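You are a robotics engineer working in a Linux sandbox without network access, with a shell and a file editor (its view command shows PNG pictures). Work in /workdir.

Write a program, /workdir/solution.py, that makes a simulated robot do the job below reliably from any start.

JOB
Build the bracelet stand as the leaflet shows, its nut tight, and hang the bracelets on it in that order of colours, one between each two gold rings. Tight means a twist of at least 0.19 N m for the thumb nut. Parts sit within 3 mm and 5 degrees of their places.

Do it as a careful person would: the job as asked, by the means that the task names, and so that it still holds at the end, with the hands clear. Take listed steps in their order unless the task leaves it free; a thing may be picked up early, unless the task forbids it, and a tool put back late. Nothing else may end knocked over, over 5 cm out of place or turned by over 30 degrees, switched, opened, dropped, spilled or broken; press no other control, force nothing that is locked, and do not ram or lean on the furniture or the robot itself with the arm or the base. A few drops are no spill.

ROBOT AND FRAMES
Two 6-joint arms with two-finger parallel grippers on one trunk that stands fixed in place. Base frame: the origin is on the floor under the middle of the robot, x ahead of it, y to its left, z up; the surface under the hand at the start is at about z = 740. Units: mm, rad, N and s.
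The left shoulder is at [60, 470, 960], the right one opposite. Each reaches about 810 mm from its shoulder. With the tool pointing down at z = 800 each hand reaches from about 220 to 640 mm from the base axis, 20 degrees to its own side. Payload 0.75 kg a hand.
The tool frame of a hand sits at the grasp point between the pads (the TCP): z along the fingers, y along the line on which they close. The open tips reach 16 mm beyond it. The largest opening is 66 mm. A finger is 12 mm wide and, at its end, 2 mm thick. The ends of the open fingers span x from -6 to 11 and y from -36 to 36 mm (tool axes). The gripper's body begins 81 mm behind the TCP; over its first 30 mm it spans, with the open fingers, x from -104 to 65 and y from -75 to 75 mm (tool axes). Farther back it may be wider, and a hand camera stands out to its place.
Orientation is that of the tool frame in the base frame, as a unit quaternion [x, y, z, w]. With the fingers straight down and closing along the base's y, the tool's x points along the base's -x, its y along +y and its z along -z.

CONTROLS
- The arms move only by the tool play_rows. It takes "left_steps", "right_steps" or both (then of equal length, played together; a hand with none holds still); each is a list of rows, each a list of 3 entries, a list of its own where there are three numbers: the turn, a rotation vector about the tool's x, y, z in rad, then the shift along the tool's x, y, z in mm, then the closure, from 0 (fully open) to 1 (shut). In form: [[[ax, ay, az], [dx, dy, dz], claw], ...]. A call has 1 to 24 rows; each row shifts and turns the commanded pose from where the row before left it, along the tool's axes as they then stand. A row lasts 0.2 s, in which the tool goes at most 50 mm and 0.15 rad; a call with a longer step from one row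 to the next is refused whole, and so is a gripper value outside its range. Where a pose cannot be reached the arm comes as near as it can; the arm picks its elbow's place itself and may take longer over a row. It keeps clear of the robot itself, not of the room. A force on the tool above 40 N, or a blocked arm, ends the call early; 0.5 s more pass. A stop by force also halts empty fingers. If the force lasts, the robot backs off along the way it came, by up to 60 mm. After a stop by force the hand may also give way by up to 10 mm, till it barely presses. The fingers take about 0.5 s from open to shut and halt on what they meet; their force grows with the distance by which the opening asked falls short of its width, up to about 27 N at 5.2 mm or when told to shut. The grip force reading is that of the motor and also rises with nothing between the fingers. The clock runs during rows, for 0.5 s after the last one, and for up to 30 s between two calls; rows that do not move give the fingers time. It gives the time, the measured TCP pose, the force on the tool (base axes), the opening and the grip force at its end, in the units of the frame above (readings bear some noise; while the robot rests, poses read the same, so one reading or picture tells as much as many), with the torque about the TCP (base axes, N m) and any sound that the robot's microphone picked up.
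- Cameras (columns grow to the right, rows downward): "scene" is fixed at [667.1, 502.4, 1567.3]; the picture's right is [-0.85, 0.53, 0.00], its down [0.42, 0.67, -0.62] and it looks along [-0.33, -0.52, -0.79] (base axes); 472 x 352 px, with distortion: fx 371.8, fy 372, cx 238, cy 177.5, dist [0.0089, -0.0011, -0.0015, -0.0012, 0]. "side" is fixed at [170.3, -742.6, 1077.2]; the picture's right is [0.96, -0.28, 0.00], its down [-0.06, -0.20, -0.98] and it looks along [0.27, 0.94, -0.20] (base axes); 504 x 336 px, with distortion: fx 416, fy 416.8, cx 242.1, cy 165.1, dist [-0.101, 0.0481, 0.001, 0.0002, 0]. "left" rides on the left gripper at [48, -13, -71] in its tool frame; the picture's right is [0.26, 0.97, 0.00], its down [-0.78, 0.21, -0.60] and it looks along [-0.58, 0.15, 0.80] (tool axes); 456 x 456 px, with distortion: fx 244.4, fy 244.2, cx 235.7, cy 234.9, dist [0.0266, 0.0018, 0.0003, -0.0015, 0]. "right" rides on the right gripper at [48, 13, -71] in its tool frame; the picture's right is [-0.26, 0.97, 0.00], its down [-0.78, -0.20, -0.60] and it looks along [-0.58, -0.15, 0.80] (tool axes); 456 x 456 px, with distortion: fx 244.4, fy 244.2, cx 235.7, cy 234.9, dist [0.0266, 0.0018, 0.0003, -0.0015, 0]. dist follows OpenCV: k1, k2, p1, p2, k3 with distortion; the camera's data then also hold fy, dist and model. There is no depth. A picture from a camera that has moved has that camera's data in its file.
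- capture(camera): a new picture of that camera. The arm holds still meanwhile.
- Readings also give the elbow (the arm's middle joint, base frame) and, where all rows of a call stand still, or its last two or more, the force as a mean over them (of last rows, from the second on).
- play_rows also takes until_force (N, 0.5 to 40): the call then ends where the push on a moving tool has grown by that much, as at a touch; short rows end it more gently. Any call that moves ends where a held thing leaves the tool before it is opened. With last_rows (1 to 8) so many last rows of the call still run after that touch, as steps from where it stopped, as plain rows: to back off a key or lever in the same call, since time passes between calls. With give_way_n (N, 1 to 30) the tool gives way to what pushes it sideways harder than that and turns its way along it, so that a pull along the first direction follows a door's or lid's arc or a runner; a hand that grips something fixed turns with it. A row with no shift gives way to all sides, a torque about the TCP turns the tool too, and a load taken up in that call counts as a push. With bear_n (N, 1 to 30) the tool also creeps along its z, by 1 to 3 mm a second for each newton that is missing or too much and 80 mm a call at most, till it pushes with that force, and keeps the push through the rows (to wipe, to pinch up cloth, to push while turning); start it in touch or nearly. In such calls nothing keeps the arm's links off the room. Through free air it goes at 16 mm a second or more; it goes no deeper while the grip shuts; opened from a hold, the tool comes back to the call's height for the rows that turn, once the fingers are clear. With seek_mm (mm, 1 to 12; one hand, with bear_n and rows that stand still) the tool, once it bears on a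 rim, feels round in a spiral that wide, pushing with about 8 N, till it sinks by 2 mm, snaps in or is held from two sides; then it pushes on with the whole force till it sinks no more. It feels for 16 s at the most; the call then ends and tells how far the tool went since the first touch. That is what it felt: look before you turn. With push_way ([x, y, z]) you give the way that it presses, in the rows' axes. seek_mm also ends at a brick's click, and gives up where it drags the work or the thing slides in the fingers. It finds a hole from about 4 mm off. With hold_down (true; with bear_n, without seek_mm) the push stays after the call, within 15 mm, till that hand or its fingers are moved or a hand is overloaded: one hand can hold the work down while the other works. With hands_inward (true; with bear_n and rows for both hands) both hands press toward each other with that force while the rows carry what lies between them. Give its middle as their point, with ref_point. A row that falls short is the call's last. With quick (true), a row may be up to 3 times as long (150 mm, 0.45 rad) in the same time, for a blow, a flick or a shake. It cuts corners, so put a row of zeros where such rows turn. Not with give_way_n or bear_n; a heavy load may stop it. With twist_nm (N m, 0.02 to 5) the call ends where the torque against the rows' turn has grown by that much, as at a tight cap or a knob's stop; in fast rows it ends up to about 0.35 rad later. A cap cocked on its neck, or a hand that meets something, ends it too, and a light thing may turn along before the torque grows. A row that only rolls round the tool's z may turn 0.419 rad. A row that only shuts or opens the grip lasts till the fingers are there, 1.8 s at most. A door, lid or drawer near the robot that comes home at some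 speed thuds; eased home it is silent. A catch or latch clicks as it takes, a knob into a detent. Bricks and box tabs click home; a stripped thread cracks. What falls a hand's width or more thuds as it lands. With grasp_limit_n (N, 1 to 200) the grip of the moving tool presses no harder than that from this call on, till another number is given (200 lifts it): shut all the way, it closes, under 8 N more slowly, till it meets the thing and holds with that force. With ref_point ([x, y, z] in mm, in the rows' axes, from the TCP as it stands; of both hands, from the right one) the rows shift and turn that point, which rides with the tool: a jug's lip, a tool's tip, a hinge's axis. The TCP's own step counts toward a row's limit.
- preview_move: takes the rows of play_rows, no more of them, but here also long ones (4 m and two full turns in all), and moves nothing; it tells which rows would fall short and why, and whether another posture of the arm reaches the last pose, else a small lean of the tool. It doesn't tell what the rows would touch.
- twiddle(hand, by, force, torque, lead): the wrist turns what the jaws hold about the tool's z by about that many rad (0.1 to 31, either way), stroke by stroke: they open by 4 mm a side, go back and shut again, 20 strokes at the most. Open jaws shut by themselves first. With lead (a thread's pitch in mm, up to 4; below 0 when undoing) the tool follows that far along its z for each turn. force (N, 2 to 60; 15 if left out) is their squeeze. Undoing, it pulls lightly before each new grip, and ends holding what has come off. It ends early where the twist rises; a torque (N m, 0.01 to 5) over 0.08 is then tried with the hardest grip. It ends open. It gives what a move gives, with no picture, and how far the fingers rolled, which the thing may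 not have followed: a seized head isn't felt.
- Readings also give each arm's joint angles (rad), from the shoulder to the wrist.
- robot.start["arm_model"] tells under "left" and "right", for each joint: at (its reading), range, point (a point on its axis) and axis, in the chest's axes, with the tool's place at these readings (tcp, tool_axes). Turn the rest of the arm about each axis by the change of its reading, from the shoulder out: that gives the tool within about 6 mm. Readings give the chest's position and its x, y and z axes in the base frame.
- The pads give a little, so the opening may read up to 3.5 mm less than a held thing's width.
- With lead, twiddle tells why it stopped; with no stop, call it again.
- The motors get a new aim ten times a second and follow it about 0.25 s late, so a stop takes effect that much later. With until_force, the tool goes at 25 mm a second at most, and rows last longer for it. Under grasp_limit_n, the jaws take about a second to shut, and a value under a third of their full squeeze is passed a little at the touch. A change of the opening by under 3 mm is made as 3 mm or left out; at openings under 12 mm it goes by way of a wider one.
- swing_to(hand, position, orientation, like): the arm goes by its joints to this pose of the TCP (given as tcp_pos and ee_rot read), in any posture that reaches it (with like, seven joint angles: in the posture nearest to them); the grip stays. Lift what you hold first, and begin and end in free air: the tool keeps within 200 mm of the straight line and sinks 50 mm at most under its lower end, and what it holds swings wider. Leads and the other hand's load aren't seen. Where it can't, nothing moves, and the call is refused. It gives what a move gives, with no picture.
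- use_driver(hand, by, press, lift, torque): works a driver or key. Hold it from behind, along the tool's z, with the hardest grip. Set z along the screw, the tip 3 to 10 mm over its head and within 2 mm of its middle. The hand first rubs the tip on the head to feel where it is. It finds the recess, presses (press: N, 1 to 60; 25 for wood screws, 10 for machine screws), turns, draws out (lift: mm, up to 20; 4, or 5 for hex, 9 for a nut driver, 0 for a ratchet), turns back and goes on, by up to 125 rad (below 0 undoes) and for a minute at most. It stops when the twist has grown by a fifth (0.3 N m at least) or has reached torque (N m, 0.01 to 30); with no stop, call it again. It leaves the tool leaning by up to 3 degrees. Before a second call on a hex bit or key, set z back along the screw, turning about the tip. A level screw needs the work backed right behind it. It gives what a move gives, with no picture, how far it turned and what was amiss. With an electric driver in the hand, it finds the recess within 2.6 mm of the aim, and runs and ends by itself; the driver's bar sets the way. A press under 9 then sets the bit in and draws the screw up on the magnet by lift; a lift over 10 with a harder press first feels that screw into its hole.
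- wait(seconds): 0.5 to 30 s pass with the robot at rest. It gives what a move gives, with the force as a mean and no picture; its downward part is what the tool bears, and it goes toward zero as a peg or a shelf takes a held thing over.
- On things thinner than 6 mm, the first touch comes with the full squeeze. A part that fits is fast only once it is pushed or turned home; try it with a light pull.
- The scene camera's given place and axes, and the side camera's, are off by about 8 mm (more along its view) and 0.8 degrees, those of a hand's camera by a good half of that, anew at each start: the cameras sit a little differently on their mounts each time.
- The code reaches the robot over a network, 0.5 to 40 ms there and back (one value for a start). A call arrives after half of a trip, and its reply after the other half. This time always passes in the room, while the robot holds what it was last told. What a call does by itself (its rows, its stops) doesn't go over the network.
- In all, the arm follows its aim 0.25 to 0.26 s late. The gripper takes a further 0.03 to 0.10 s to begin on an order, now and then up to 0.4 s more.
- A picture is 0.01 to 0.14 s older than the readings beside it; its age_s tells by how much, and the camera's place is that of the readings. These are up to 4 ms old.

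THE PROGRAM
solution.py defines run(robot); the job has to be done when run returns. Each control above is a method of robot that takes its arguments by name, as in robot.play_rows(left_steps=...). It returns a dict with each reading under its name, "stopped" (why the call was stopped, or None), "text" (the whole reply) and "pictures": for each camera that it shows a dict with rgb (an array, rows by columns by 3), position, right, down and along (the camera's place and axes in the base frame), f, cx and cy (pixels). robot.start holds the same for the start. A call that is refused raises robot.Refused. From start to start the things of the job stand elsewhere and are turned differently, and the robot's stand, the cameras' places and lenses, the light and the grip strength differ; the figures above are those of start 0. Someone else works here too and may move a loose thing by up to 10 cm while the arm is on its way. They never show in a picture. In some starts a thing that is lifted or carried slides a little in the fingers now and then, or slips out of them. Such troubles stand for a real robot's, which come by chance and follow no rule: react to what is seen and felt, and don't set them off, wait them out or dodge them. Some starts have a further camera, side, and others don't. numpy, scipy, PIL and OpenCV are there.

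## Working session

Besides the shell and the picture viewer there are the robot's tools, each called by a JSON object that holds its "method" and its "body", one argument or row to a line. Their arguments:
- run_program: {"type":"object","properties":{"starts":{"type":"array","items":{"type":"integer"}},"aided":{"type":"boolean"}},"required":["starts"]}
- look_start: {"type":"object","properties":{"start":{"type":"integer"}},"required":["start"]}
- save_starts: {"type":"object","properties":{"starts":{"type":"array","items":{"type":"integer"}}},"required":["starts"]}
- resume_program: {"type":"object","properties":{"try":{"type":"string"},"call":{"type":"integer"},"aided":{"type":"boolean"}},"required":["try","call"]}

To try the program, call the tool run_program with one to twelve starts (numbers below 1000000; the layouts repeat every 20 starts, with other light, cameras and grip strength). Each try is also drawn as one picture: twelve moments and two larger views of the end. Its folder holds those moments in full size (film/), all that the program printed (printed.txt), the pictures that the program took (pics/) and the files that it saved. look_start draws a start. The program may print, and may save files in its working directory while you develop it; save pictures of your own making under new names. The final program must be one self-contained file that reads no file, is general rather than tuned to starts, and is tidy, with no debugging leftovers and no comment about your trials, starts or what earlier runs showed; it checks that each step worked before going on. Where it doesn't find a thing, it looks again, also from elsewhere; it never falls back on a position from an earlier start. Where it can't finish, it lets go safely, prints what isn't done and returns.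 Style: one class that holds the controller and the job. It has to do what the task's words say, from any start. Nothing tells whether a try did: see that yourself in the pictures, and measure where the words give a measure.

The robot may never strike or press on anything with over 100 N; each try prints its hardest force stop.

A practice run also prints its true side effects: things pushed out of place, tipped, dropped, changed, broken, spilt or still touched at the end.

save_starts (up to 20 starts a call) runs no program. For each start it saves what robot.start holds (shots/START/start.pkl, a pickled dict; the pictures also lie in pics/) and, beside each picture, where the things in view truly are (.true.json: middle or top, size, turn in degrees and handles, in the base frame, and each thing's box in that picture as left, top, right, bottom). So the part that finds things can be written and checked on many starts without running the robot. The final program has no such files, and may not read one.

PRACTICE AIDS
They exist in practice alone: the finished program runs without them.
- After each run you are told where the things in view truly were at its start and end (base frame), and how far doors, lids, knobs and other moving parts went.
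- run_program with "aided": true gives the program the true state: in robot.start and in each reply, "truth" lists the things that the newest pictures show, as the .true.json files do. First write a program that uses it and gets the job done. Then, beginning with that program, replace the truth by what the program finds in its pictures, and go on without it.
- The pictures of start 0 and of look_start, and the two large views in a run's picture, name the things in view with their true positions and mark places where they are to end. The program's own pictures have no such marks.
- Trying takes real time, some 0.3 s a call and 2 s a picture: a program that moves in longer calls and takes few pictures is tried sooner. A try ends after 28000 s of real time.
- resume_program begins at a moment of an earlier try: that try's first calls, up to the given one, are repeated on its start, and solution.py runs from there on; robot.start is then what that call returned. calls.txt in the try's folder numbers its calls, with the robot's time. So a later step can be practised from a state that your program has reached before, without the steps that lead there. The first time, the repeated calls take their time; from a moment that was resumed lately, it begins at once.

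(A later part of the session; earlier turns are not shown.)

```bash
cd /workdir; cat src/a_geometry.py
```

```text
"""Builds the bracelet stand and hangs the bracelets on it. Units: mm, rad, N, s."""
from contextlib import suppress
from itertools import product
from operator import itemgetter
from types import SimpleNamespace

import cv2
import numpy as np
from numpy.linalg import norm
from scipy.ndimage import gaussian_filter1d
from scipy.optimize import linear_sum_assignment
from scipy.sparse.csgraph import dijkstra
from scipy.spatial import ConvexHull, KDTree
from scipy.spatial.transform import Rotation

# ---------------------------------------------------------------- poses (4 x 4 matrices)

UP = np.array([0., 0., 1.])
DEG = np.pi / 180


def pose(place=(0, 0, 0), axes=np.eye(3)):
    matrix = np.eye(4)
    matrix[:3, :3], matrix[:3, 3] = axes, place
    return matrix


def cross_matrix(v):
    return np.array([[0, -v[2], v[1]], [v[2], 0, -v[0]], [-v[1], v[0], 0]])


def turn(*vector):
    """The rotation matrix of a rotation vector."""
    angle = norm(vector) + 1e-12
    k = cross_matrix(vector) / angle
    return np.eye(3) + np.sin(angle) * k + (1 - np.cos(angle)) * k @ k


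def inverse(a):
    return pose(-a[:3, :3].T @ a[:3, 3], a[:3, :3].T)


def motion(vector):
    """The pose of a six-vector: a shift and a rotation vector."""
    return pose(vector[:3], turn(*vector[3:]))


def between(a, b):
    """The six-vector that leads from pose a to pose b, in the axes of a."""
    step = inverse(a) @ b
    return np.r_[step[:3, 3], Rotation.from_matrix(step[:3, :3]).as_rotvec()]


def apply(a, points):
    return np.asarray(points, float) @ a[:3, :3].T + a[:3, 3]


def adjoint(a):
    axes = a[:3, :3]
    return np.block([[axes, cross_matrix(a[:3, 3]) @ axes], [np.zeros((3, 3)), axes]])


def raised(a, height):
    return pose(UP * height) @ a


def spun(degrees):
    return pose(axes=turn(0, 0, degrees * DEG))


def yaw_of(a, axis=0):
    """The heading of an axis of a pose, in degrees."""
    return np.arctan2(a[1, axis], a[0, axis]) / DEG


def unit(v):
    return v / (norm(v, axis=-1, keepdims=True) + 1e-12)


def tool_axes(yaw, pitch, roll=0):
    """Fingers leaning from straight down by pitch, toward yaw, then rolled. In degrees."""
    return (turn(0, 0, yaw * DEG) @ turn(0, -pitch * DEG, 0) @ np.diag([-1., 1., -1.])
            @ turn(0, 0, roll * DEG))


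def spread(shift, angle):
    """The covariance of a pose, from standard deviations in mm and degrees."""
    return np.diag(np.r_[np.ones(3) * shift, np.ones(3) * angle * DEG] ** 2)


# ---------------------------------------------------------------- the arms

HANDS = ('left', 'right')
SIDE = {'left': 1, 'right': -1}
OTHER = {'left': 'right', 'right': 'left'}
SHOULDER = {hand: np.array([60., 470. * SIDE[hand], 960.]) for hand in HANDS}
JOINT_SIGNS = {'left': np.array([-1, 1, 1, -1, 1, -1]), 'right': np.ones(6)}
JOINT_LOW = np.array([-3.0, -1.78, 0.06, -3.0, 0.12, -3.0])
JOINT_HIGH = np.array([3.0, 1.21, 3.05, 3.0, 2.17, 3.0])
UPPER_ARM = np.array([60., 0., 300.])
FOREARM = 300.
WRIST_TO_TCP = 199.8
WIDEST = 66.
PINCH = np.array([4., 0., 15.])


def chain(hand, q):
    """The tool's pose at the joint angles q, each joint's axis, and a point on each axis."""
    waist = turn(0, 0, q[0])
    upper, lower = waist @ turn(0, q[1], 0), waist @ turn(0, q[1] + q[2], 0)
    rolled = lower @ turn(0, 0, q[3])
    tool = rolled @ turn(0, q[4], 0) @ turn(0, 0, q[5])
    elbow = SHOULDER[hand] + upper @ UPPER_ARM
    wrist = elbow + lower[:, 2] * FOREARM
    axes = np.array([UP, waist[:, 1], waist[:, 1], lower[:, 2], rolled[:, 1], tool[:, 2]])
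    points = np.array([SHOULDER[hand], SHOULDER[hand], elbow, wrist, wrist, wrist])
    return pose(wrist + tool[:, 2] * WRIST_TO_TCP, tool), axes, points


def stretch(hand, tool):
    """How far the wrist is from the shoulder."""
    return norm(apply(tool, [0, 0, -WRIST_TO_TCP]) - SHOULDER[hand])


def joint_angles(hand, tool):
    """The joint angles for a tool pose, or None. The wrist always bends the same way, because the
    arm cannot be led through the posture in which it is straight."""
    wrist = apply(tool, [0, 0, -WRIST_TO_TCP]) - SHOULDER[hand]
    span, upper = norm(wrist), norm(UPPER_ARM)
    if not 150 < span < 603:
        return None
    waist, lean = np.arctan2(wrist[1], wrist[0]), np.arccos(wrist[2] / span)
    shoulder = (lean - np.arccos((upper ** 2 + span ** 2 - FOREARM ** 2) / (2 * upper * span))
                - np.arctan2(UPPER_ARM[0], UPPER_ARM[2]))
    forearm = lean + np.arccos((FOREARM ** 2 + span ** 2 - upper ** 2) / (2 * FOREARM * span))
    rest = (turn(0, 0, waist) @ turn(0, forearm, 0)).T @ tool[:3, :3]
    q = np.array([waist, shoulder, forearm - shoulder, np.arctan2(rest[1, 2], rest[0, 2]),
                  np.arccos(np.clip(rest[2, 2], -1, 1)), np.arctan2(rest[2, 1], -rest[2, 0])])
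    return q if np.all((JOINT_LOW < q) & (q < JOINT_HIGH)) else None


def spare_angle(q):
    """How far the joints keep from their limits."""
    return np.minimum(q - JOINT_LOW, JOINT_HIGH - q).min()


def reaching(hand, tool):
    """Joint angles that bring the fingertips to their place in a tool pose. Where the arm is a
    little too short for it, the tool leans."""
    for _ in range(3):
        wrist = -PINCH - WRIST_TO_TCP * UP
        lever = np.cross(wrist, unit(apply(inverse(tool), SHOULDER[hand]) - PINCH - wrist))
        angle = np.clip((stretch(hand, tool) - 602) / (norm(lever) + 1), 0, 3 * DEG)
        tool = tool @ pose(PINCH, turn(*unit(lever) * angle)) @ pose(-PINCH)
    q = joint_angles(hand, tool)
    if q is None:
        raise Mishap('a place is out of reach')
    return q


def weight_torques(hand, q):
    """About what the arm's own weight asks of each joint (N m)."""
    tool, axes, points = chain(hand, q)
    shoulder, elbow, wrist = points[1:4]
    links = ((0.8, 0.3 * shoulder + 0.7 * elbow, 2), (0.75, 0.45 * elbow + 0.55 * wrist, 3),
             (0.95, apply(tool, [-12, 0, -125]), 6))
    torques = np.zeros(6)
    for mass, centre, joints in links:
        lever = centre - points[:joints]
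        torques[:joints] += 9.81e-3 * mass * (lever[:, 0] * axes[:joints, 1]
                                              - lever[:, 1] * axes[:joints, 0])
    return torques


# ---------------------------------------------------------------- shapes

PLANES = 14
BEAD_RADIUS, RING_RADIUS, BEADS = 4.8, 32.7, 20


def corners(x, y, z):
    """The corners of a box. Each extent is a pair of limits or a half width."""
    return np.array(list(product(*[e if np.ndim(e) else (-e, e) for e in (x, y, z)])), float)


def box_edges(x, y, z, bottom=True):
    c = corners(x, y, z)
    return [(c[i], c[i | bit]) for i in range(8) for bit in (1, 2, 4)
            if not i & bit and (bottom or (i | bit) & 1)]


def outline(points):
    return list(zip(points, np.roll(points, -1, axis=0)))


def rectangle(x, y, z):
    return outline(corners(x, y, (z, z))[[0, 2, 6, 4]])


def circle(radius, axis, at, count=24):
    """Points round the y (1) or z (2) axis, at a place along it."""
    angles = np.arange(count) * 2 * np.pi / count
    return np.insert(radius * np.c_[np.cos(angles), np.sin(angles)], axis, at, axis=1)


def drum(radius, axis, start, end):
    return np.vstack([circle(radius, axis, start, 12), circle(radius, axis, end, 12)])


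def around(centre, half):
    return centre - half, centre + half


def skin(points, spacing):
    """Points on the surface of the convex hull of points."""
    found = [points]
    for triangle in points[ConvexHull(points).simplices]:
        n = int(norm(triangle - np.roll(triangle, 1, axis=0), axis=1).max() / spacing) + 1
        found.append(np.array([(i, j, n - i - j) for i in range(n + 1)
                               for j in range(n + 1 - i)]) @ triangle / n)
    found = np.vstack(found)
    return found[np.unique(np.round(found / spacing), axis=0, return_index=True)[1].tolist()
                 + list(range(len(points)))]


def shape(solids=(), edges=(), rods=(), beads=(), spacing=6):
    """A rigid thing: convex solids and beads that hide and collide, and what a camera sees of it.

    Edges are pairs of points; rods (two points and a radius) and beads show their outlines."""
    beads = np.reshape(beads, (-1, 3))
    planes = np.tile([0, 0, 0, -1e6], (len(solids) + len(beads), PLANES, 1))
    centres = [(points.min(0) + points.max(0)) / 2 for points in solids]
    for k, points in enumerate(solids):
        faces = np.unique(ConvexHull(points).equations.round(4), axis=0)
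        planes[k, :len(faces)] = faces
    radii = [norm(points - centre, axis=1).max() for points, centre in zip(solids, centres)]
    points = [skin(points, spacing) for points in solids]
    points += [beads + BEAD_RADIUS * way for way in np.r_[np.eye(3), -np.eye(3)]]
    points = np.vstack(points)
    return SimpleNamespace(planes=planes, centres=np.array(centres + list(beads)),
                           radii=np.array(radii + [BEAD_RADIUS] * len(beads)),
                           size=norm(np.ptp(points, axis=0)),
                           middle=(points.min(0) + points.max(0)) / 2,
                           points=points, edges=np.reshape(edges, (-1, 2, 3)),
                           rods=[(np.array(a), np.array(b), r) for a, b, r in rods], beads=beads)


def lookalikes(thing):
    """The turns about a shape's middle that leave its bounding box as it is."""
    extent = np.ptp(thing.points, axis=0)
    return [pose(thing.middle, axes) @ pose(-thing.middle)
            for axes in Rotation.create_group('O').as_matrix()
            if np.allclose(abs(axes) @ extent, extent, atol=1)]


# The kit. The board's origin is on its mat, the foot's at the mouth of its hole, the post's at its
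# lower end, and that of every other part in its middle.
TABLE = -12.
FOOT_HEIGHT, HOLE_DEPTH = 26., 20.
SHAFT_TOP, TENON_TOP, STUD_TOP = 135., 173., 185.
GOLD_RINGS = (23., 55., 87., 119.)
NUT_SEAT, HANGING = 28., -7.5
RACK_X, RACK_TOP, RING_HEIGHT = -8., 28., 40.
SLOTS = (145., 195., 245., -145., -195., -245.)
ON_BOARD = {'foot': (60, 0, FOOT_HEIGHT), 'post': (103, -210, 2), 'bar': (-105, 0, 28)}


def board_edge(x, y):
    """How far a place lies beyond the board's edge."""
    return np.maximum(abs(x) - 140, abs(y) - 290)


def resting_poses(x, y, half, yaws):
    """How a small square part may lie near a place, each way with its covariance: flat on the board,
    flat on the table, or leaning from the board's edge down to the table."""
    beyond = board_edge(x, y)
    outward = np.array([np.sign(x), 0, 0] if beyond == abs(x) - 140 else [0, np.sign(y), 0])
    edge = pose((x, y, 0) - beyond * outward, np.c_[outward, np.cross(UP, outward), UP])
    for yaw in yaws:
        reach = half * (abs(np.cos(yaw * DEG)) + abs(np.sin(yaw * DEG)))
        ways = [(-out, 8, 0) for out in range(3, 300, 9)]
        ways += [(reach + out, 8 + TABLE, 0) for out in range(3, 300, 9)]
        ways += [(-TABLE / np.tan(tilt) - reach * np.cos(tilt) + 8 * np.sin(tilt),
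                  TABLE + reach * np.sin(tilt) + 8 * np.cos(tilt), tilt)
                 for tilt in np.array([19, 25, 32, 40]) * DEG]
        for out, z, tilt in ways:
            if abs(out - beyond) < 12:
                doubt = spread((1.5, 5, 0.7), (3, 3, 7)) if tilt else spread((3, 5, 0.3), (0.3, 0.3, 7))
                axes = adjoint(spun(-yaw))
                yield edge @ pose((out, 0, z), turn(0, tilt, 0)) @ spun(yaw), axes @ doubt @ axes.T


def board_shape():
    blocks = [(around(RACK_X, 47), around(195 * s, 70), (0, RACK_TOP)) for s in (1, -1)]
    blocks += [(around(103, 25), around(-210, 25), (0, 22))]
    blocks += [(around(-105 + 24.5 * a, 3.5), around(71 * b, 6), (0, 30))
               for a, b in product((1, -1), repeat=2)]
    edges = rectangle(138, 287.5, 0)
    edges += [edge for block in blocks for edge in box_edges(*block, bottom=False)]
    edges += [edge for y in SLOTS
              for edge in rectangle(around(RACK_X, 39.3), around(y, 5.9), RACK_TOP)]
    blocks += [(around(-105, 20), around(y, 8), (0, 7)) for y in (-71, 0, 71)]
    return shape([corners(*block) for block in blocks + [(140, 290, (TABLE, 0))]], edges,
                 spacing=40)


def bar_shape():
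    bands = [s * y + side for s, y, side in product((1, -1), GOLD_RINGS[1:], (1.4, -1.4))]
    edges = box_edges(20, 17, 20) + rectangle(6.65, 6.65, 20) + rectangle(6.65, 6.65, -20)
    edges += [edge for y in bands for edge in outline(circle(20.4, 1, y, 20))]
    return shape([corners(20, 17, 20), drum(20, 1, 17, 128), drum(20, 1, -128, -17)], edges,
                 [((0, 26 * s, 0), (0, 116 * s, 0), 20) for s in (1, -1)], spacing=8)


def sleeve_shape():
    walls = [(16, (9.6, 16), 8), (16, (-16, -9.6), 8), ((9.6, 16), 16, 8), ((-16, -9.6), 16, 8)]
    return shape([corners(*wall) for wall in walls],
                 box_edges(16, 16, 8) + rectangle(9.6, 9.6, 8) + rectangle(9.6, 9.6, -8))


def post_shape():
    shaft, tenon = (9, 9, (0, SHAFT_TOP)), (6, 6, (SHAFT_TOP, TENON_TOP))
    return shape([corners(*shaft), corners(*tenon), drum(3, 2, TENON_TOP, STUD_TOP)],
                 box_edges(*shaft) + box_edges(*tenon, bottom=False) + outline(circle(2.8, 2, STUD_TOP, 6)),
                 [((0, 0, TENON_TOP), (0, 0, STUD_TOP), 3)])


def nut_shape():
    rims = ((13.2, 8, 16), (13.2, -3, 16), (8.5, -8, 12), (3, 8, 8), (3, -8, 8))
    return shape([drum(13.2, 2, -3, 8), drum(8.5, 2, -8, -3)],
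                 [edge for radius, z, count in rims for edge in outline(circle(radius, 2, z, count))],
                 [((0, 0, -3), (0, 0, 8), 13.3), ((0, 0, -8), (0, 0, -3), 8.5)])


SHAPES = {
    'board': board_shape(),
    'foot': shape([corners(50, 80, (-FOOT_HEIGHT, 0))],
                  box_edges(50, 80, (-FOOT_HEIGHT, -0.3), bottom=False) + rectangle(9.65, 9.65, 0),
                  spacing=40),
    'post': post_shape(),
    'sleeve': sleeve_shape(),
    'bar': bar_shape(),
    'nut': nut_shape(),
}

GOLDEN = ('sleeve', 'nut')

# The leaflet's order, as each bracelet's place along the bar (to the left of the post).
BAYS = {'green': -39., 'yellow': 39., 'blue': -71., 'orange': 71., 'purple': -103., 'red': 103.}
HUES = {'green': 135, 'yellow': 52, 'blue': 222, 'orange': 25, 'purple': 280, 'red': 358}
SHAPES.update(dict.fromkeys(BAYS, shape(beads=circle(RING_RADIUS, 1, 0, BEADS))))

# The gripper. A finger's shape has its pad at y = 0; it lies on the side of y that its sign tells.
TIP = 16.
FINGER = np.array([(9, -0.1, TIP), (9, 1.6, TIP), (-1, -0.1, TIP), (-1, 1.6, TIP),
                   (19.1, 5.2, -35), (19.1, 24, -35), (-19.2, 4.9, -35), (-19.2, 24, -35),
                   (22, 7.5, -62), (22, 30, -52), (-27, 6.5, -55), (-27, 30, -55)])


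def pinching(place, *angles):
    """The tool pose whose fingertips meet at a place; the angles are those of tool_axes."""
    axes = tool_axes(*angles)
    return pose(place - axes @ PINCH, axes)


def hold(width, opening, cost, depth, *pinch):
    """A way to hold a part: the tool's pose in its axes, with the tips a depth beyond the pinch."""
    return SimpleNamespace(tool=pinching(*pinch) @ pose((0, 0, depth)),
                           width=width, opening=opening, cost=cost)


def spins(count):
    return [spun(360 * k / count) for k in range(count)]


def either_way_up(turns):
    return turns + [turned @ pose(axes=turn(0, np.pi, 0)) for turned in turns]


SYMMETRIES = {'post': spins(4), 'sleeve': either_way_up(spins(4)), 'bar': either_way_up(spins(2)),
              'nut': spins(24)}
SYMMETRIES.update(dict.fromkeys(BAYS, [pose(axes=turn(0, 2 * np.pi * k / BEADS, 0)) @ spin
                                       for k in range(BEADS) for spin in spins(2)]))

# The holds that cost most are for parts that have fallen over.
HOLDS = {
    'post': [hold(25, 45, abs(pitch - 62) / 5, 3, (0, 0, 62), 45, pitch) for pitch in (62, 52, 72)]
    + [hold(18, opening, 3 + (z - 62) / 10 + abs(pitch - 68) / 6 + (40 - opening) / 4, 3, (0, 0, z), 0, pitch)
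       for z in (62, 85, 115) for pitch in (62, 75, 90, 115, 45) for opening in (40, 27)],
    'sleeve': [hold(32, opening, abs(pitch - 52) / 8 + (52 - opening) / 4, 1, (0, 0, z), 0, pitch)
               for pitch in (52, 60, 44, 72, 84, 25, 0) for opening, z in ((52, 1), (42, 1), (40, 4))]
    + [hold(45, opening, 4 + abs(pitch - 52) / 8 + (62 - opening) / 4, 4, (0, 0, z), 45, pitch)
       for pitch in (52, 60, 72, 84, 38) for opening, z in ((62, 2), (54, 4))]
    + [hold(6.4, 17, 2, 0, (0, 12.8 * side, 3), 0, pitch) for pitch in (0, 15) for side in (1, -1)],
    'bar': [hold(40, 62 - (pitch - 32) / 2, (pitch - 32) / 4, 6, (0, 39 * side, 0), 0, pitch, roll)
            for pitch in (32, 40, 46) for side in (1, -1) for roll in (90, -90)],
    'nut': [hold(26, opening, abs(pitch - 48) / 8 + (44 - opening) / 4, 3, (0, 0, z), 0, pitch)
            for opening, z in ((44, 3), (36, 3), (33, 5.5)) for pitch in (48, 56, 38, 70, 84, 29, 20, 0)]
    + [hold(26, 36, 8, 1, (0, 0, 2), 0, pitch) for pitch in (130, 150, 180)],
}
HOLDS.update(dict.fromkeys(BAYS, [hold(9.6, 30, 0, 4, (-RING_RADIUS, 0, 0), 0, 90)] + [
    hold(9.6, 24, 12, depth, (-RING_RADIUS, 0, 0), yaw, pitch)
    for yaw in (60, 90, 115) for pitch, depth in ((90, 2), (60, 0.5), (120, 0.5))]))

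# Where no hold fits as it is, the tool leans sideways, and the part turns as the fingers shut.
LEANS = [pose(PINCH, turn(angle * DEG, 0, 0)) @ pose(-PINCH) for angle in (10, -10, 20, -20)]


def heights(*levels):
    return [pose((0, 0, z)) for z in levels]


# What each part goes onto, and the poses in that thing's axes through which it gets there.
ONTO = {'post': 'foot', 'sleeve': 'post', 'bar': 'post', 'nut': 'bar', **dict.fromkeys(BAYS, 'bar')}
COURSES = {'post': heights(25, 0, -HOLE_DEPTH),
           'sleeve': heights(STUD_TOP + 30, STUD_TOP + 10, STUD_TOP - 15, SHAFT_TOP + 8, 110, 70, 40,
                             HOLE_DEPTH + 8),
           'bar': heights(STUD_TOP + 45, STUD_TOP + 25, TENON_TOP + 20, 175, 162, SHAFT_TOP + 20),
           'nut': heights(65, 50, 38) + [pose((0, 0, 33)) @ spun(-yaw) for yaw in (0, 35, 70)]}
COURSES.update({name: [pose((0, y * np.sign(bay), 0)) for y in (170, 145, 116, abs(bay))]
                + [pose((0, bay, HANGING))] for name, bay in BAYS.items()})

# For the parts that are pushed on: the pose of the course at which the two meet, what the free hand
# has to see of that, and its line of sight (its widest heading, its dip and its length).
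MOUTHS = {'post': (1, corners(10, 10, (0.5, 40)), 60, 30, 140),
          'sleeve': (3, corners(16, 16, (115, 165)), 80, 10, 140),
          'bar': (2, corners(20, 17, (150, 215)), 20, 0, 150),
          'nut': (2, corners(13, 13, (22, 55)), 70, 5, 120)}


def finger_shape(sign):
    points = FINGER * (1, sign, 1)
    knuckle = drum(9.5, 1, 5 * sign, 28 * sign) + (21, 0, -51.5)
    carriage = corners(21, sorted((6 * sign, 29 * sign)), (-81, -55))
    return shape([points[:8], points[4:], knuckle, carriage], points[[[0, 2], [1, 5], [2, 6]]],
                 spacing=4)


def palm_shape(side):
    blocks = [(22, 75, (-111, -81)), ((-66, -20), 18, (-130, -81)), ((-112, -62), 23, (-135, -95)),
              (32, 32, (-225, -111)), ((20, 66), sorted((-2 * side, -27 * side)), (-92, -66))]
    return shape([corners(*block) for block in blocks], spacing=10)


FINGERS = {sign: finger_shape(sign) for sign in (1, -1)}
PALMS = {hand: palm_shape(SIDE[hand]) for hand in HANDS}
LINK = shape([drum(30, 2, 0, FOREARM)], spacing=25)

# What else there is to keep clear of. In the board's axes: the table, the wall, the row of leaflets
# and the neighbouring job. In the base frame: the robot's own beam and mast.
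SURROUNDINGS = shape([corners((-195, 600), (-1500, 620), (TABLE - 60, TABLE)),
                      corners(900, (620, 700), (-300, 900)),
                      np.vstack([corners((195, 400), (-1500, 310), (TABLE, TABLE)),
                                 corners((250, 400), (-1500, 310), (260, 260))]),
                      corners((-195, 600), (-1500, -520), (TABLE, 120))], spacing=900)
TRUNK = shape([corners((-300, 170), 640, (700, 836)), corners((-200, 40), 60, (836, 1700))], spacing=900)


def gather(placed):
    """Joins the solids of several (shape, pose, margin) in the base frame."""
    planes = np.concatenate([thing.planes @ inverse(at) - (0, 0, 0, margin)
                             for thing, at, margin in placed])
    centres = np.concatenate([apply(at, thing.centres) for thing, at, _ in placed])
    radii = np.concatenate([thing.radii + margin for thing, _, margin in placed])
    return planes, centres, radii


def hidden(eye, points, solids):
    """Which points cannot be seen from the eye."""
    planes, centres, radii = solids
    rays, to_centres = points - eye, centres - eye
    lengths = norm(rays, axis=1)
    along = np.clip(unit(rays) @ to_centres.T, 0, lengths[:, None] - 0.3)
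    miss = (to_centres ** 2).sum(1) - 2 * along * (unit(rays) @ to_centres.T) + along ** 2
    ray, solid = np.nonzero(miss < radii ** 2)
    rate = np.einsum('nkc,nc->nk', planes[solid, :, :3], rays[ray]) + 1e-12
    crossing = -(planes[solid] @ np.r_[eye, 1]) / rate
    enters = np.where(rate < 0, crossing, 0).max(1, initial=0)
    leaves = np.where(rate > 0, crossing, 1).min(1, initial=1)
    return np.isin(np.arange(len(points)), ray[enters < leaves])


def gap(points, solids, limit=40.):
    """The least distance from the points to the solids, up to the limit."""
    planes, centres, radii = solids
    near = norm(np.clip(centres, points.min(0), points.max(0)) - centres, axis=1) < radii + limit
    planes, centres, radii = planes[near], centres[near], radii[near]
    squares = (points ** 2).sum(1)[:, None] - 2 * points @ centres.T + (centres ** 2).sum(1)
    point, solid = np.nonzero(squares < (radii + limit) ** 2)
    flat = np.einsum('nkc,nc->nk', planes[solid, :, :3], points[point]) + planes[solid, :, 3]
    ball = np.sqrt(abs(squares[point, solid])) - radii[solid]
    return np.maximum(flat.max(1), ball).min(initial=limit)
```

```bash
cd /workdir; cat src/b_pictures.py
```

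```text
# ---------------------------------------------------------------- pictures

QUARTER_TURN = np.float32([[0, 1], [-1, 0]])


def camera_pose(picture):
    axes = np.array([picture['right'], picture['down'], picture['along']]).T
    return pose(picture['position'], Rotation.from_matrix(axes).as_matrix())


def project(picture, points):
    """The pixels of points given in the camera's axes."""
    x, y = np.moveaxis(points[..., :2] / np.maximum(points[..., 2:], 1e-3), -1, 0)
    k1, k2, p1, p2, k3 = picture['dist']
    r2 = np.minimum(x * x + y * y, 2.5)
    scale = 1 + r2 * (k1 + r2 * (k2 + r2 * k3))
    u = x * scale + 2 * p1 * x * y + p2 * (r2 + 2 * x * x)
    v = y * scale + 2 * p2 * x * y + p1 * (r2 + 2 * y * y)
    return np.stack([picture['f'] * u + picture['cx'], picture['fy'] * v + picture['cy']], -1)


def in_view(picture, points, border=4):
    size = np.array(picture['rgb'].shape[1::-1])
    pixels = project(picture, points)
    return (points[..., 2] > 15) & np.all((pixels > border) & (pixels < size - 1 - border), -1)


def pick(image, pixels):
    pixels = pixels.astype(np.float32)
    return cv2.remap(image, pixels[..., 0], pixels[..., 1], cv2.INTER_LINEAR,
                     borderMode=cv2.BORDER_REPLICATE)


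def hue(colour):
    return cv2.cvtColor(np.float32([[colour]]), cv2.COLOR_RGB2HSV)[0, 0, 0]


def hue_gap(a, b):
    return abs((a - b + 180) % 360 - 180)


def goldness(picture):
    """How golden each pixel is, from 0 to 1."""
    red, green, blue = np.moveaxis(np.log(cv2.GaussianBlur(picture['rgb'], (0, 0), 0.8) + 8.), 2, 0)
    glare = np.clip((green - 5.4) / 0.15, 0, 1)
    return (np.clip((2.5 + 3 * glare) * (green - blue) - 0.6 + 0.3 * glare, 0, 1)
            * (red > green - 0.05) * (red - green < 0.9 * (green - blue)))


def likeness(picture, name):
    """How well each pixel's colour suits a part, from 0 to 1."""
    if name not in HUES:
        return goldness(picture) * (name in GOLDEN)
    smooth = cv2.GaussianBlur(picture['rgb'].astype(np.float32) + 8, (0, 0), 0.8)
    hues, saturation, _ = cv2.split(cv2.cvtColor(smooth, cv2.COLOR_RGB2HSV))
    return np.clip(2 - hue_gap(hues, HUES[name]) / 10, 0, 1) * np.clip(5 * saturation - 1.5, 0, 1)


def contour(picture, thing, eye, spacing):
    """Points along a shape's edges and outlines as seen from the eye, about spacing pixels apart.

    Also gives their tangents and the number of the line that each lies on."""
    lines = [thing.edges]
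    for a, b, radius in thing.rods:
        axis = unit(b - a)
        out = eye - a - axis * ((eye - a) @ axis)
        ratio = min(radius / norm(out), 1)
        for side in (1, -1):
            way = ratio * unit(out) + side * np.sqrt(1 - ratio ** 2) * np.cross(axis, unit(out))
            lines.append([(a + radius * way, b + radius * way)])
    lines = np.concatenate(lines)
    rays = unit(lines - eye)
    counts = (norm(rays[:, 0] - rays[:, 1], axis=1) * picture['f'] / spacing + 0.5).astype(int)
    line = np.repeat(np.arange(len(lines)), counts)
    share = (np.arange(len(line)) - np.repeat(np.cumsum(counts) - counts, counts) + 1)
    along = (lines[:, 1] - lines[:, 0])[line]
    points, tangents = lines[line, 0] + along * (share / (counts[line] + 1))[:, None], unit(along)
    if len(thing.beads):
        sight = unit(eye - thing.beads)[:, None]
        across = unit(np.cross(sight, (0.3, 0.1, 0.9)))
        ring = circle(1, 2, 0, 10)
        out = ring[:, :1] * across + ring[:, 1:2] * np.cross(sight, across)
        points = (thing.beads[:, None] + BEAD_RADIUS * out).reshape(-1, 3)
        tangents = np.cross(sight, out).reshape(-1, 3)
        line = np.repeat(np.arange(len(thing.beads)), len(ring))
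    return points, tangents, line


def image_motion(picture, at, points, tangents):
    """Pixels and normals of contour points of a thing whose pose in the camera is at, and how
    the pixels move with that pose."""
    seen = apply(at, points)
    pixels = project(picture, seen)
    along = unit(project(picture, apply(at, points + 0.1 * tangents)) - pixels)
    slopes = np.concatenate([np.broadcast_to(np.eye(2), (len(seen), 2, 2)),
                             -seen[:, :2, None] / seen[:, 2:, None]], axis=2)
    slopes = slopes * picture['f'] / seen[:, 2:, None] @ at[:3, :3]
    jacobian = np.concatenate([slopes, np.cross(points[:, None], slopes)], axis=2)
    return pixels, along @ QUARTER_TURN, jacobian


def edge_strength(picture, level):
    """Edge strength above its surroundings, for eight normals, at 1 / 2 ** level of full size and
    with a border of zeros."""
    if 'strength' not in picture:
        image = cv2.GaussianBlur(np.log(picture['rgb'].astype(np.float32) + 15), (0, 0), 0.7)
        dx, dy = (cv2.Sobel(image, -1, *order, scale=1 / 8) for order in ((1, 0), (0, 1)))
        xx, xy, yy = (cv2.transform(a, np.ones((1, 3))) for a in (dx * dx, dx * dy, dy * dy))
        size = np.sqrt(xx + yy) + 1e-6
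        size = picture.get('unknown', 1) / (size + 0.03 + cv2.GaussianBlur(size, (0, 0), 4)) / size
        maps = [np.maximum((xx - yy) * np.cos(a) + 2 * xy * np.sin(a), 0) * size
                for a in np.arange(8, dtype=np.float32) * np.float32(np.pi / 4)]
        pyramid = [cv2.GaussianBlur(np.dstack(maps), (0, 0), 0.7)]
        for _ in range(3):
            pyramid.append(cv2.pyrDown(pyramid[-1]))
        picture['strength'] = [np.pad(a - cv2.blur(a, (11, 11)), ((1, 1), (1, 1), (0, 0))) * 1.6 ** k
                               for k, a in enumerate(pyramid)]
    return picture['strength'][level]


def strength_at(picture, level, pixels, normals):
    """The strength of edges with these normals at these pixels."""
    strength = edge_strength(picture, level)
    bins = np.rint(np.arctan2(normals[..., 1], normals[..., 0]) * 8 / np.pi).astype(int) % 8
    u, v = (np.clip(pixels[..., k] / 2 ** level + 1.5, 0, strength.shape[1 - k] - 1).astype(int)
            for k in (0, 1))
    return strength[v, u, bins]


def rough_fits(picture, at, covariance, points, tangents, random):
    """Searches the poses that the covariance allows for those whose contour lies on edges."""
    pixels, normals, jacobian = image_motion(picture, at, points, tangents)
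    moves = (jacobian @ np.linalg.cholesky(covariance)).reshape(-1, 6)
    _, sizes, modes = np.linalg.svd(moves / np.sqrt(len(points)), full_matrices=False)
    blur, tried = max(norm(sizes), 1.), random.normal(size=(2000, 6)) * 1.3 * (sizes > 0.4)
    while True:
        blur *= 0.6
        level = int(np.clip(np.log2(blur / 1.2), 0, 3))
        shifted = pixels + (tried @ modes @ moves.T).reshape(len(tried), -1, 2)
        score = strength_at(picture, level, shifted, normals).mean(1) - 0.001 * (tried ** 2).sum(1)
        best = tried[np.argsort(-score)[:40]]
        if blur < 0.5:
            return at @ motion(np.linalg.cholesky(covariance) @ (best[:5].mean(0) @ modes))
        jitter = np.minimum(0.45 * blur / (sizes + 1e-9), 0.7) * (sizes > 0.4)
        tried = np.vstack([best, np.repeat(best, 20, axis=0) + random.normal(size=(800, 6)) * jitter])


def find_edges(picture, pixels, normals, reach):
    """Looks along each normal for the likeliest edge within reach: its pixel and its weight."""
    if 'linear' not in picture:
        picture['linear'] = (picture['rgb'].astype(np.float32) / 255) ** 2.2
    steps = np.arange(-reach - 2, reach + 2.1, 0.25)
    line = pixels[:, None] + normals[:, None] * steps[:, None]
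    along = (normals @ QUARTER_TURN)[:, None]
    profile = sum(pick(picture['linear'], line + k * along) for k in (-1, 0, 1)) / 3
    slope = 4 * norm(gaussian_filter1d(profile, 2, axis=1, order=1), axis=2)
    before, here, after = slope[:, :-2], slope[:, 1:-1], slope[:, 2:]
    steps = steps[1:-1]
    score = ((here >= before) & (here > after) & (abs(steps) <= reach)) * np.sqrt(here) \
        * np.exp(-0.5 * (steps / (0.6 * reach)) ** 2)
    index = np.arange(len(pixels)), score.argmax(1)
    a, b, c = before[index], here[index], after[index]
    found = steps[index[1]] + 0.125 * np.clip((a - c) / (a - 2 * b + c - 1e-12), -1, 1)
    contrast = b / (norm(profile.mean(1), axis=1) + 0.02) * (score[index] > 0)
    return pixels + normals * found[:, None], np.clip((contrast - 0.05) / 0.15, 0, 1)


def distinctness(pixels, normals, points, line):
    """How much each contour point counts. Lines that fall together in the picture count as one."""
    i, j = KDTree(pixels).query_pairs(4, output_type='ndarray').T
    close = (abs(((pixels[i] - pixels[j]) * normals[i]).sum(1)) < 2) \
        & (abs((normals[i] * normals[j]).sum(1)) > 0.9)
    own = (line[i] == line[j]) | (norm(points[i] - points[j], axis=1) < 2.5)
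    same, total = (1 + np.bincount(np.r_[i[some], j[some]], minlength=len(pixels))
                   for some in (close & own, close))
    return same / total


def fine_fit(picture, at, prior, covariance, points, tangents, line):
    """Fits a pose to the edges near its contour.

    Gives the pose, the information and the gradient about the prior, and how many points fitted."""
    stiffness = np.linalg.inv(covariance)
    crowd = np.bincount(line)[line]
    for reach, tolerance in ((3, 1.5), (2.5, 0.9), (2, 0.6), (2, 0.6)):
        pixels, normals, jacobian = image_motion(picture, at, points, tangents)
        found, weights = find_edges(picture, pixels, normals, reach)
        counts = distinctness(pixels, normals, points, line)
        for _ in range(3):
            pixels, normals, jacobian = image_motion(picture, at, points, tangents)
            rows = np.einsum('nc,nck->nk', normals, jacobian)
            bias = 0.2 ** 2 + (0.12 * norm(rows[:, :3], axis=1)) ** 2
            errors = ((found - pixels) * normals).sum(1)
            agrees = counts * weights / (1 + errors ** 2 / (tolerance ** 2 + bias)) ** 1.5
            weighted = rows.T * agrees * counts / (0.3 ** 2 + bias * (1 + crowd / 2))
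            information, offset = weighted @ rows, between(prior, at)
            gradient = weighted @ errors + information @ offset
            at = at @ motion(np.linalg.solve(information + stiffness,
                                             weighted @ errors - stiffness @ offset))
    return SimpleNamespace(pose=at, information=information, gradient=gradient,
                           lasting=lasting_doubt(at, points), strain=offset @ stiffness @ offset,
                           share=agrees.sum() / counts.sum(), count=agrees.sum(), points=counts.sum())


def lasting_doubt(at, points):
    """The covariance of what a fit gets wrong however many points it has: above all the distance
    of a thing, which it takes from its size, and the tilt of a small one."""
    centre, size = points.mean(0), norm(points.std(0))
    sight, lever = centre - inverse(at)[:3, 3], adjoint(pose(centre))
    along, tilt = np.outer(unit(sight), unit(sight)), min(3.2 / size, 0.3) ** 2
    doubt = spread(0.12, 0.1)
    doubt[:3, :3] += along * (0.025 * norm(sight)) ** 2
    doubt[3:, 3:] += (np.eye(3) - 0.93 * along) * tilt ** 2
    return lever @ doubt @ lever.T


def aspects(picture, thing, ways, count=48):
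    """Some points and tangents of the contour that a shape shows toward each of the ways."""
    solids, found = gather([(thing, np.eye(4), -0.35)]), []
    for eye in thing.middle + 260 * ways:
        points, tangents, _ = contour(picture, thing, eye, 2)
        seen = np.flatnonzero(~hidden(eye, points, solids))
        seen = seen[np.linspace(0, len(seen) - 1, count).astype(int)]
        found.append((points[seen] - thing.middle, tangents[seen]))
    return np.float32(found)


def pose_rater(name, pictures, random):
    """A function that rates many poses of a part, each its axes and its middle on the board, by
    the edges and colours in several pictures. Level 0 is the sharpest."""
    thing, ways = SHAPES[name], unit(random.normal(size=(200, 3)))
    contours = aspects(pictures[0], thing, ways)
    body = np.float32(random.permutation(thing.points)[:24] - thing.middle)
    colours = [[cv2.GaussianBlur(likeness(picture, name) * picture['unknown'], (0, 0), blur)
                for blur in (0.7, 1.4, 2.8)] for picture in pictures]

    def rate_one(picture, colour, axes, middles, level):
        axes = np.float32(axes.transpose(0, 2, 1) @ picture['eye'][:3, :3])
        middles = np.float32(apply(inverse(picture['eye']), middles))[:, None]
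        shown = contours[(-(axes * middles).sum(2) @ ways.T).argmax(1)]
        points, tangents = shown[:, 0] @ axes + middles, shown[:, 1] @ axes
        along = tangents[..., :2] * points[..., 2:] - points[..., :2] * tangents[..., 2:]
        edges = strength_at(picture, level, project(picture, points), along @ QUARTER_TURN)
        filled = pick(colour[level], project(picture, body @ axes + middles))
        return np.sqrt(np.maximum(edges.mean(1) + 0.2 * filled.mean(1), 0) + 0.02)

    return lambda *poses: np.mean([rate_one(*view, *poses) for view in zip(pictures, colours)], 0)


def hunt(name, pictures, place, scatter, random):
    """Searches every way in which a part may lie round a place on the board.

    Gives the poses that suit the pictures, the best first."""
    thing, rate, count = SHAPES[name], pose_rater(name, pictures, random), 10000
    hull = thing.points[ConvexHull(thing.points).vertices] - thing.middle
    faces, flips = Rotation.create_group('O'), Rotation.create_group('D2')
    starts = []
    for _ in range(scatter // 3):
        tilts = random.normal(size=(count, 3)) * random.uniform(0, 0.7, (count, 1)) ** 2
        axes = (Rotation.from_rotvec(UP * random.uniform(0, 2 * np.pi, (count, 1)))
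                * Rotation.from_rotvec(tilts) * faces[random.integers(24, size=count)]).as_matrix()
        middles = np.c_[place + random.normal(size=(count, 2)) * scatter,
                        random.uniform(TABLE, RACK_TOP, count) - (axes[:, 2] @ hull.T).min(1)]
        best = np.argsort(-rate(axes, middles, 2))[:150]
        starts.append((axes[best], middles[best]))
    axes, middles = map(np.concatenate, zip(*starts))
    levers = np.sqrt(hull.var(0).sum() - hull.var(0))
    for size in np.geomspace(6, 0.5, 16):
        level, count = int(np.clip(np.log2(size / 0.65), 0, 2)), len(axes)
        ratings = rate(axes, middles, level)
        for step in range(24):
            twists, shifts = random.normal(size=(2, count, 3)) * random.uniform(0, size, (count, 1))
            turns = Rotation.from_rotvec(twists / levers)
            if step % 3 == 0:
                turns = flips[random.integers(4, size=count)]
                shifts = random.normal(size=(count, 1)) * (levers == levers.min()) * thing.size / 8
            tried = axes @ turns.as_matrix(), middles + (axes * shifts[:, None]).sum(2)
            new = rate(*tried, level)
            better = (new > ratings) & (tried[1][:, 2] + (tried[0][:, 2] @ hull.T).min(1) > TABLE - 4)
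            for old, changed in zip((axes, middles, ratings), (*tried, new)):
                old[better] = changed[better]
        best = np.argsort(-ratings)[:max(count * 3 // 4, 60)]
        axes, middles = axes[best], middles[best]
    distinct = np.sort(np.unique(np.round(middles / 12), axis=0, return_index=True)[1])
    return [pose(middles[k], axes[k]) @ pose(-thing.middle) for k in distinct]
```

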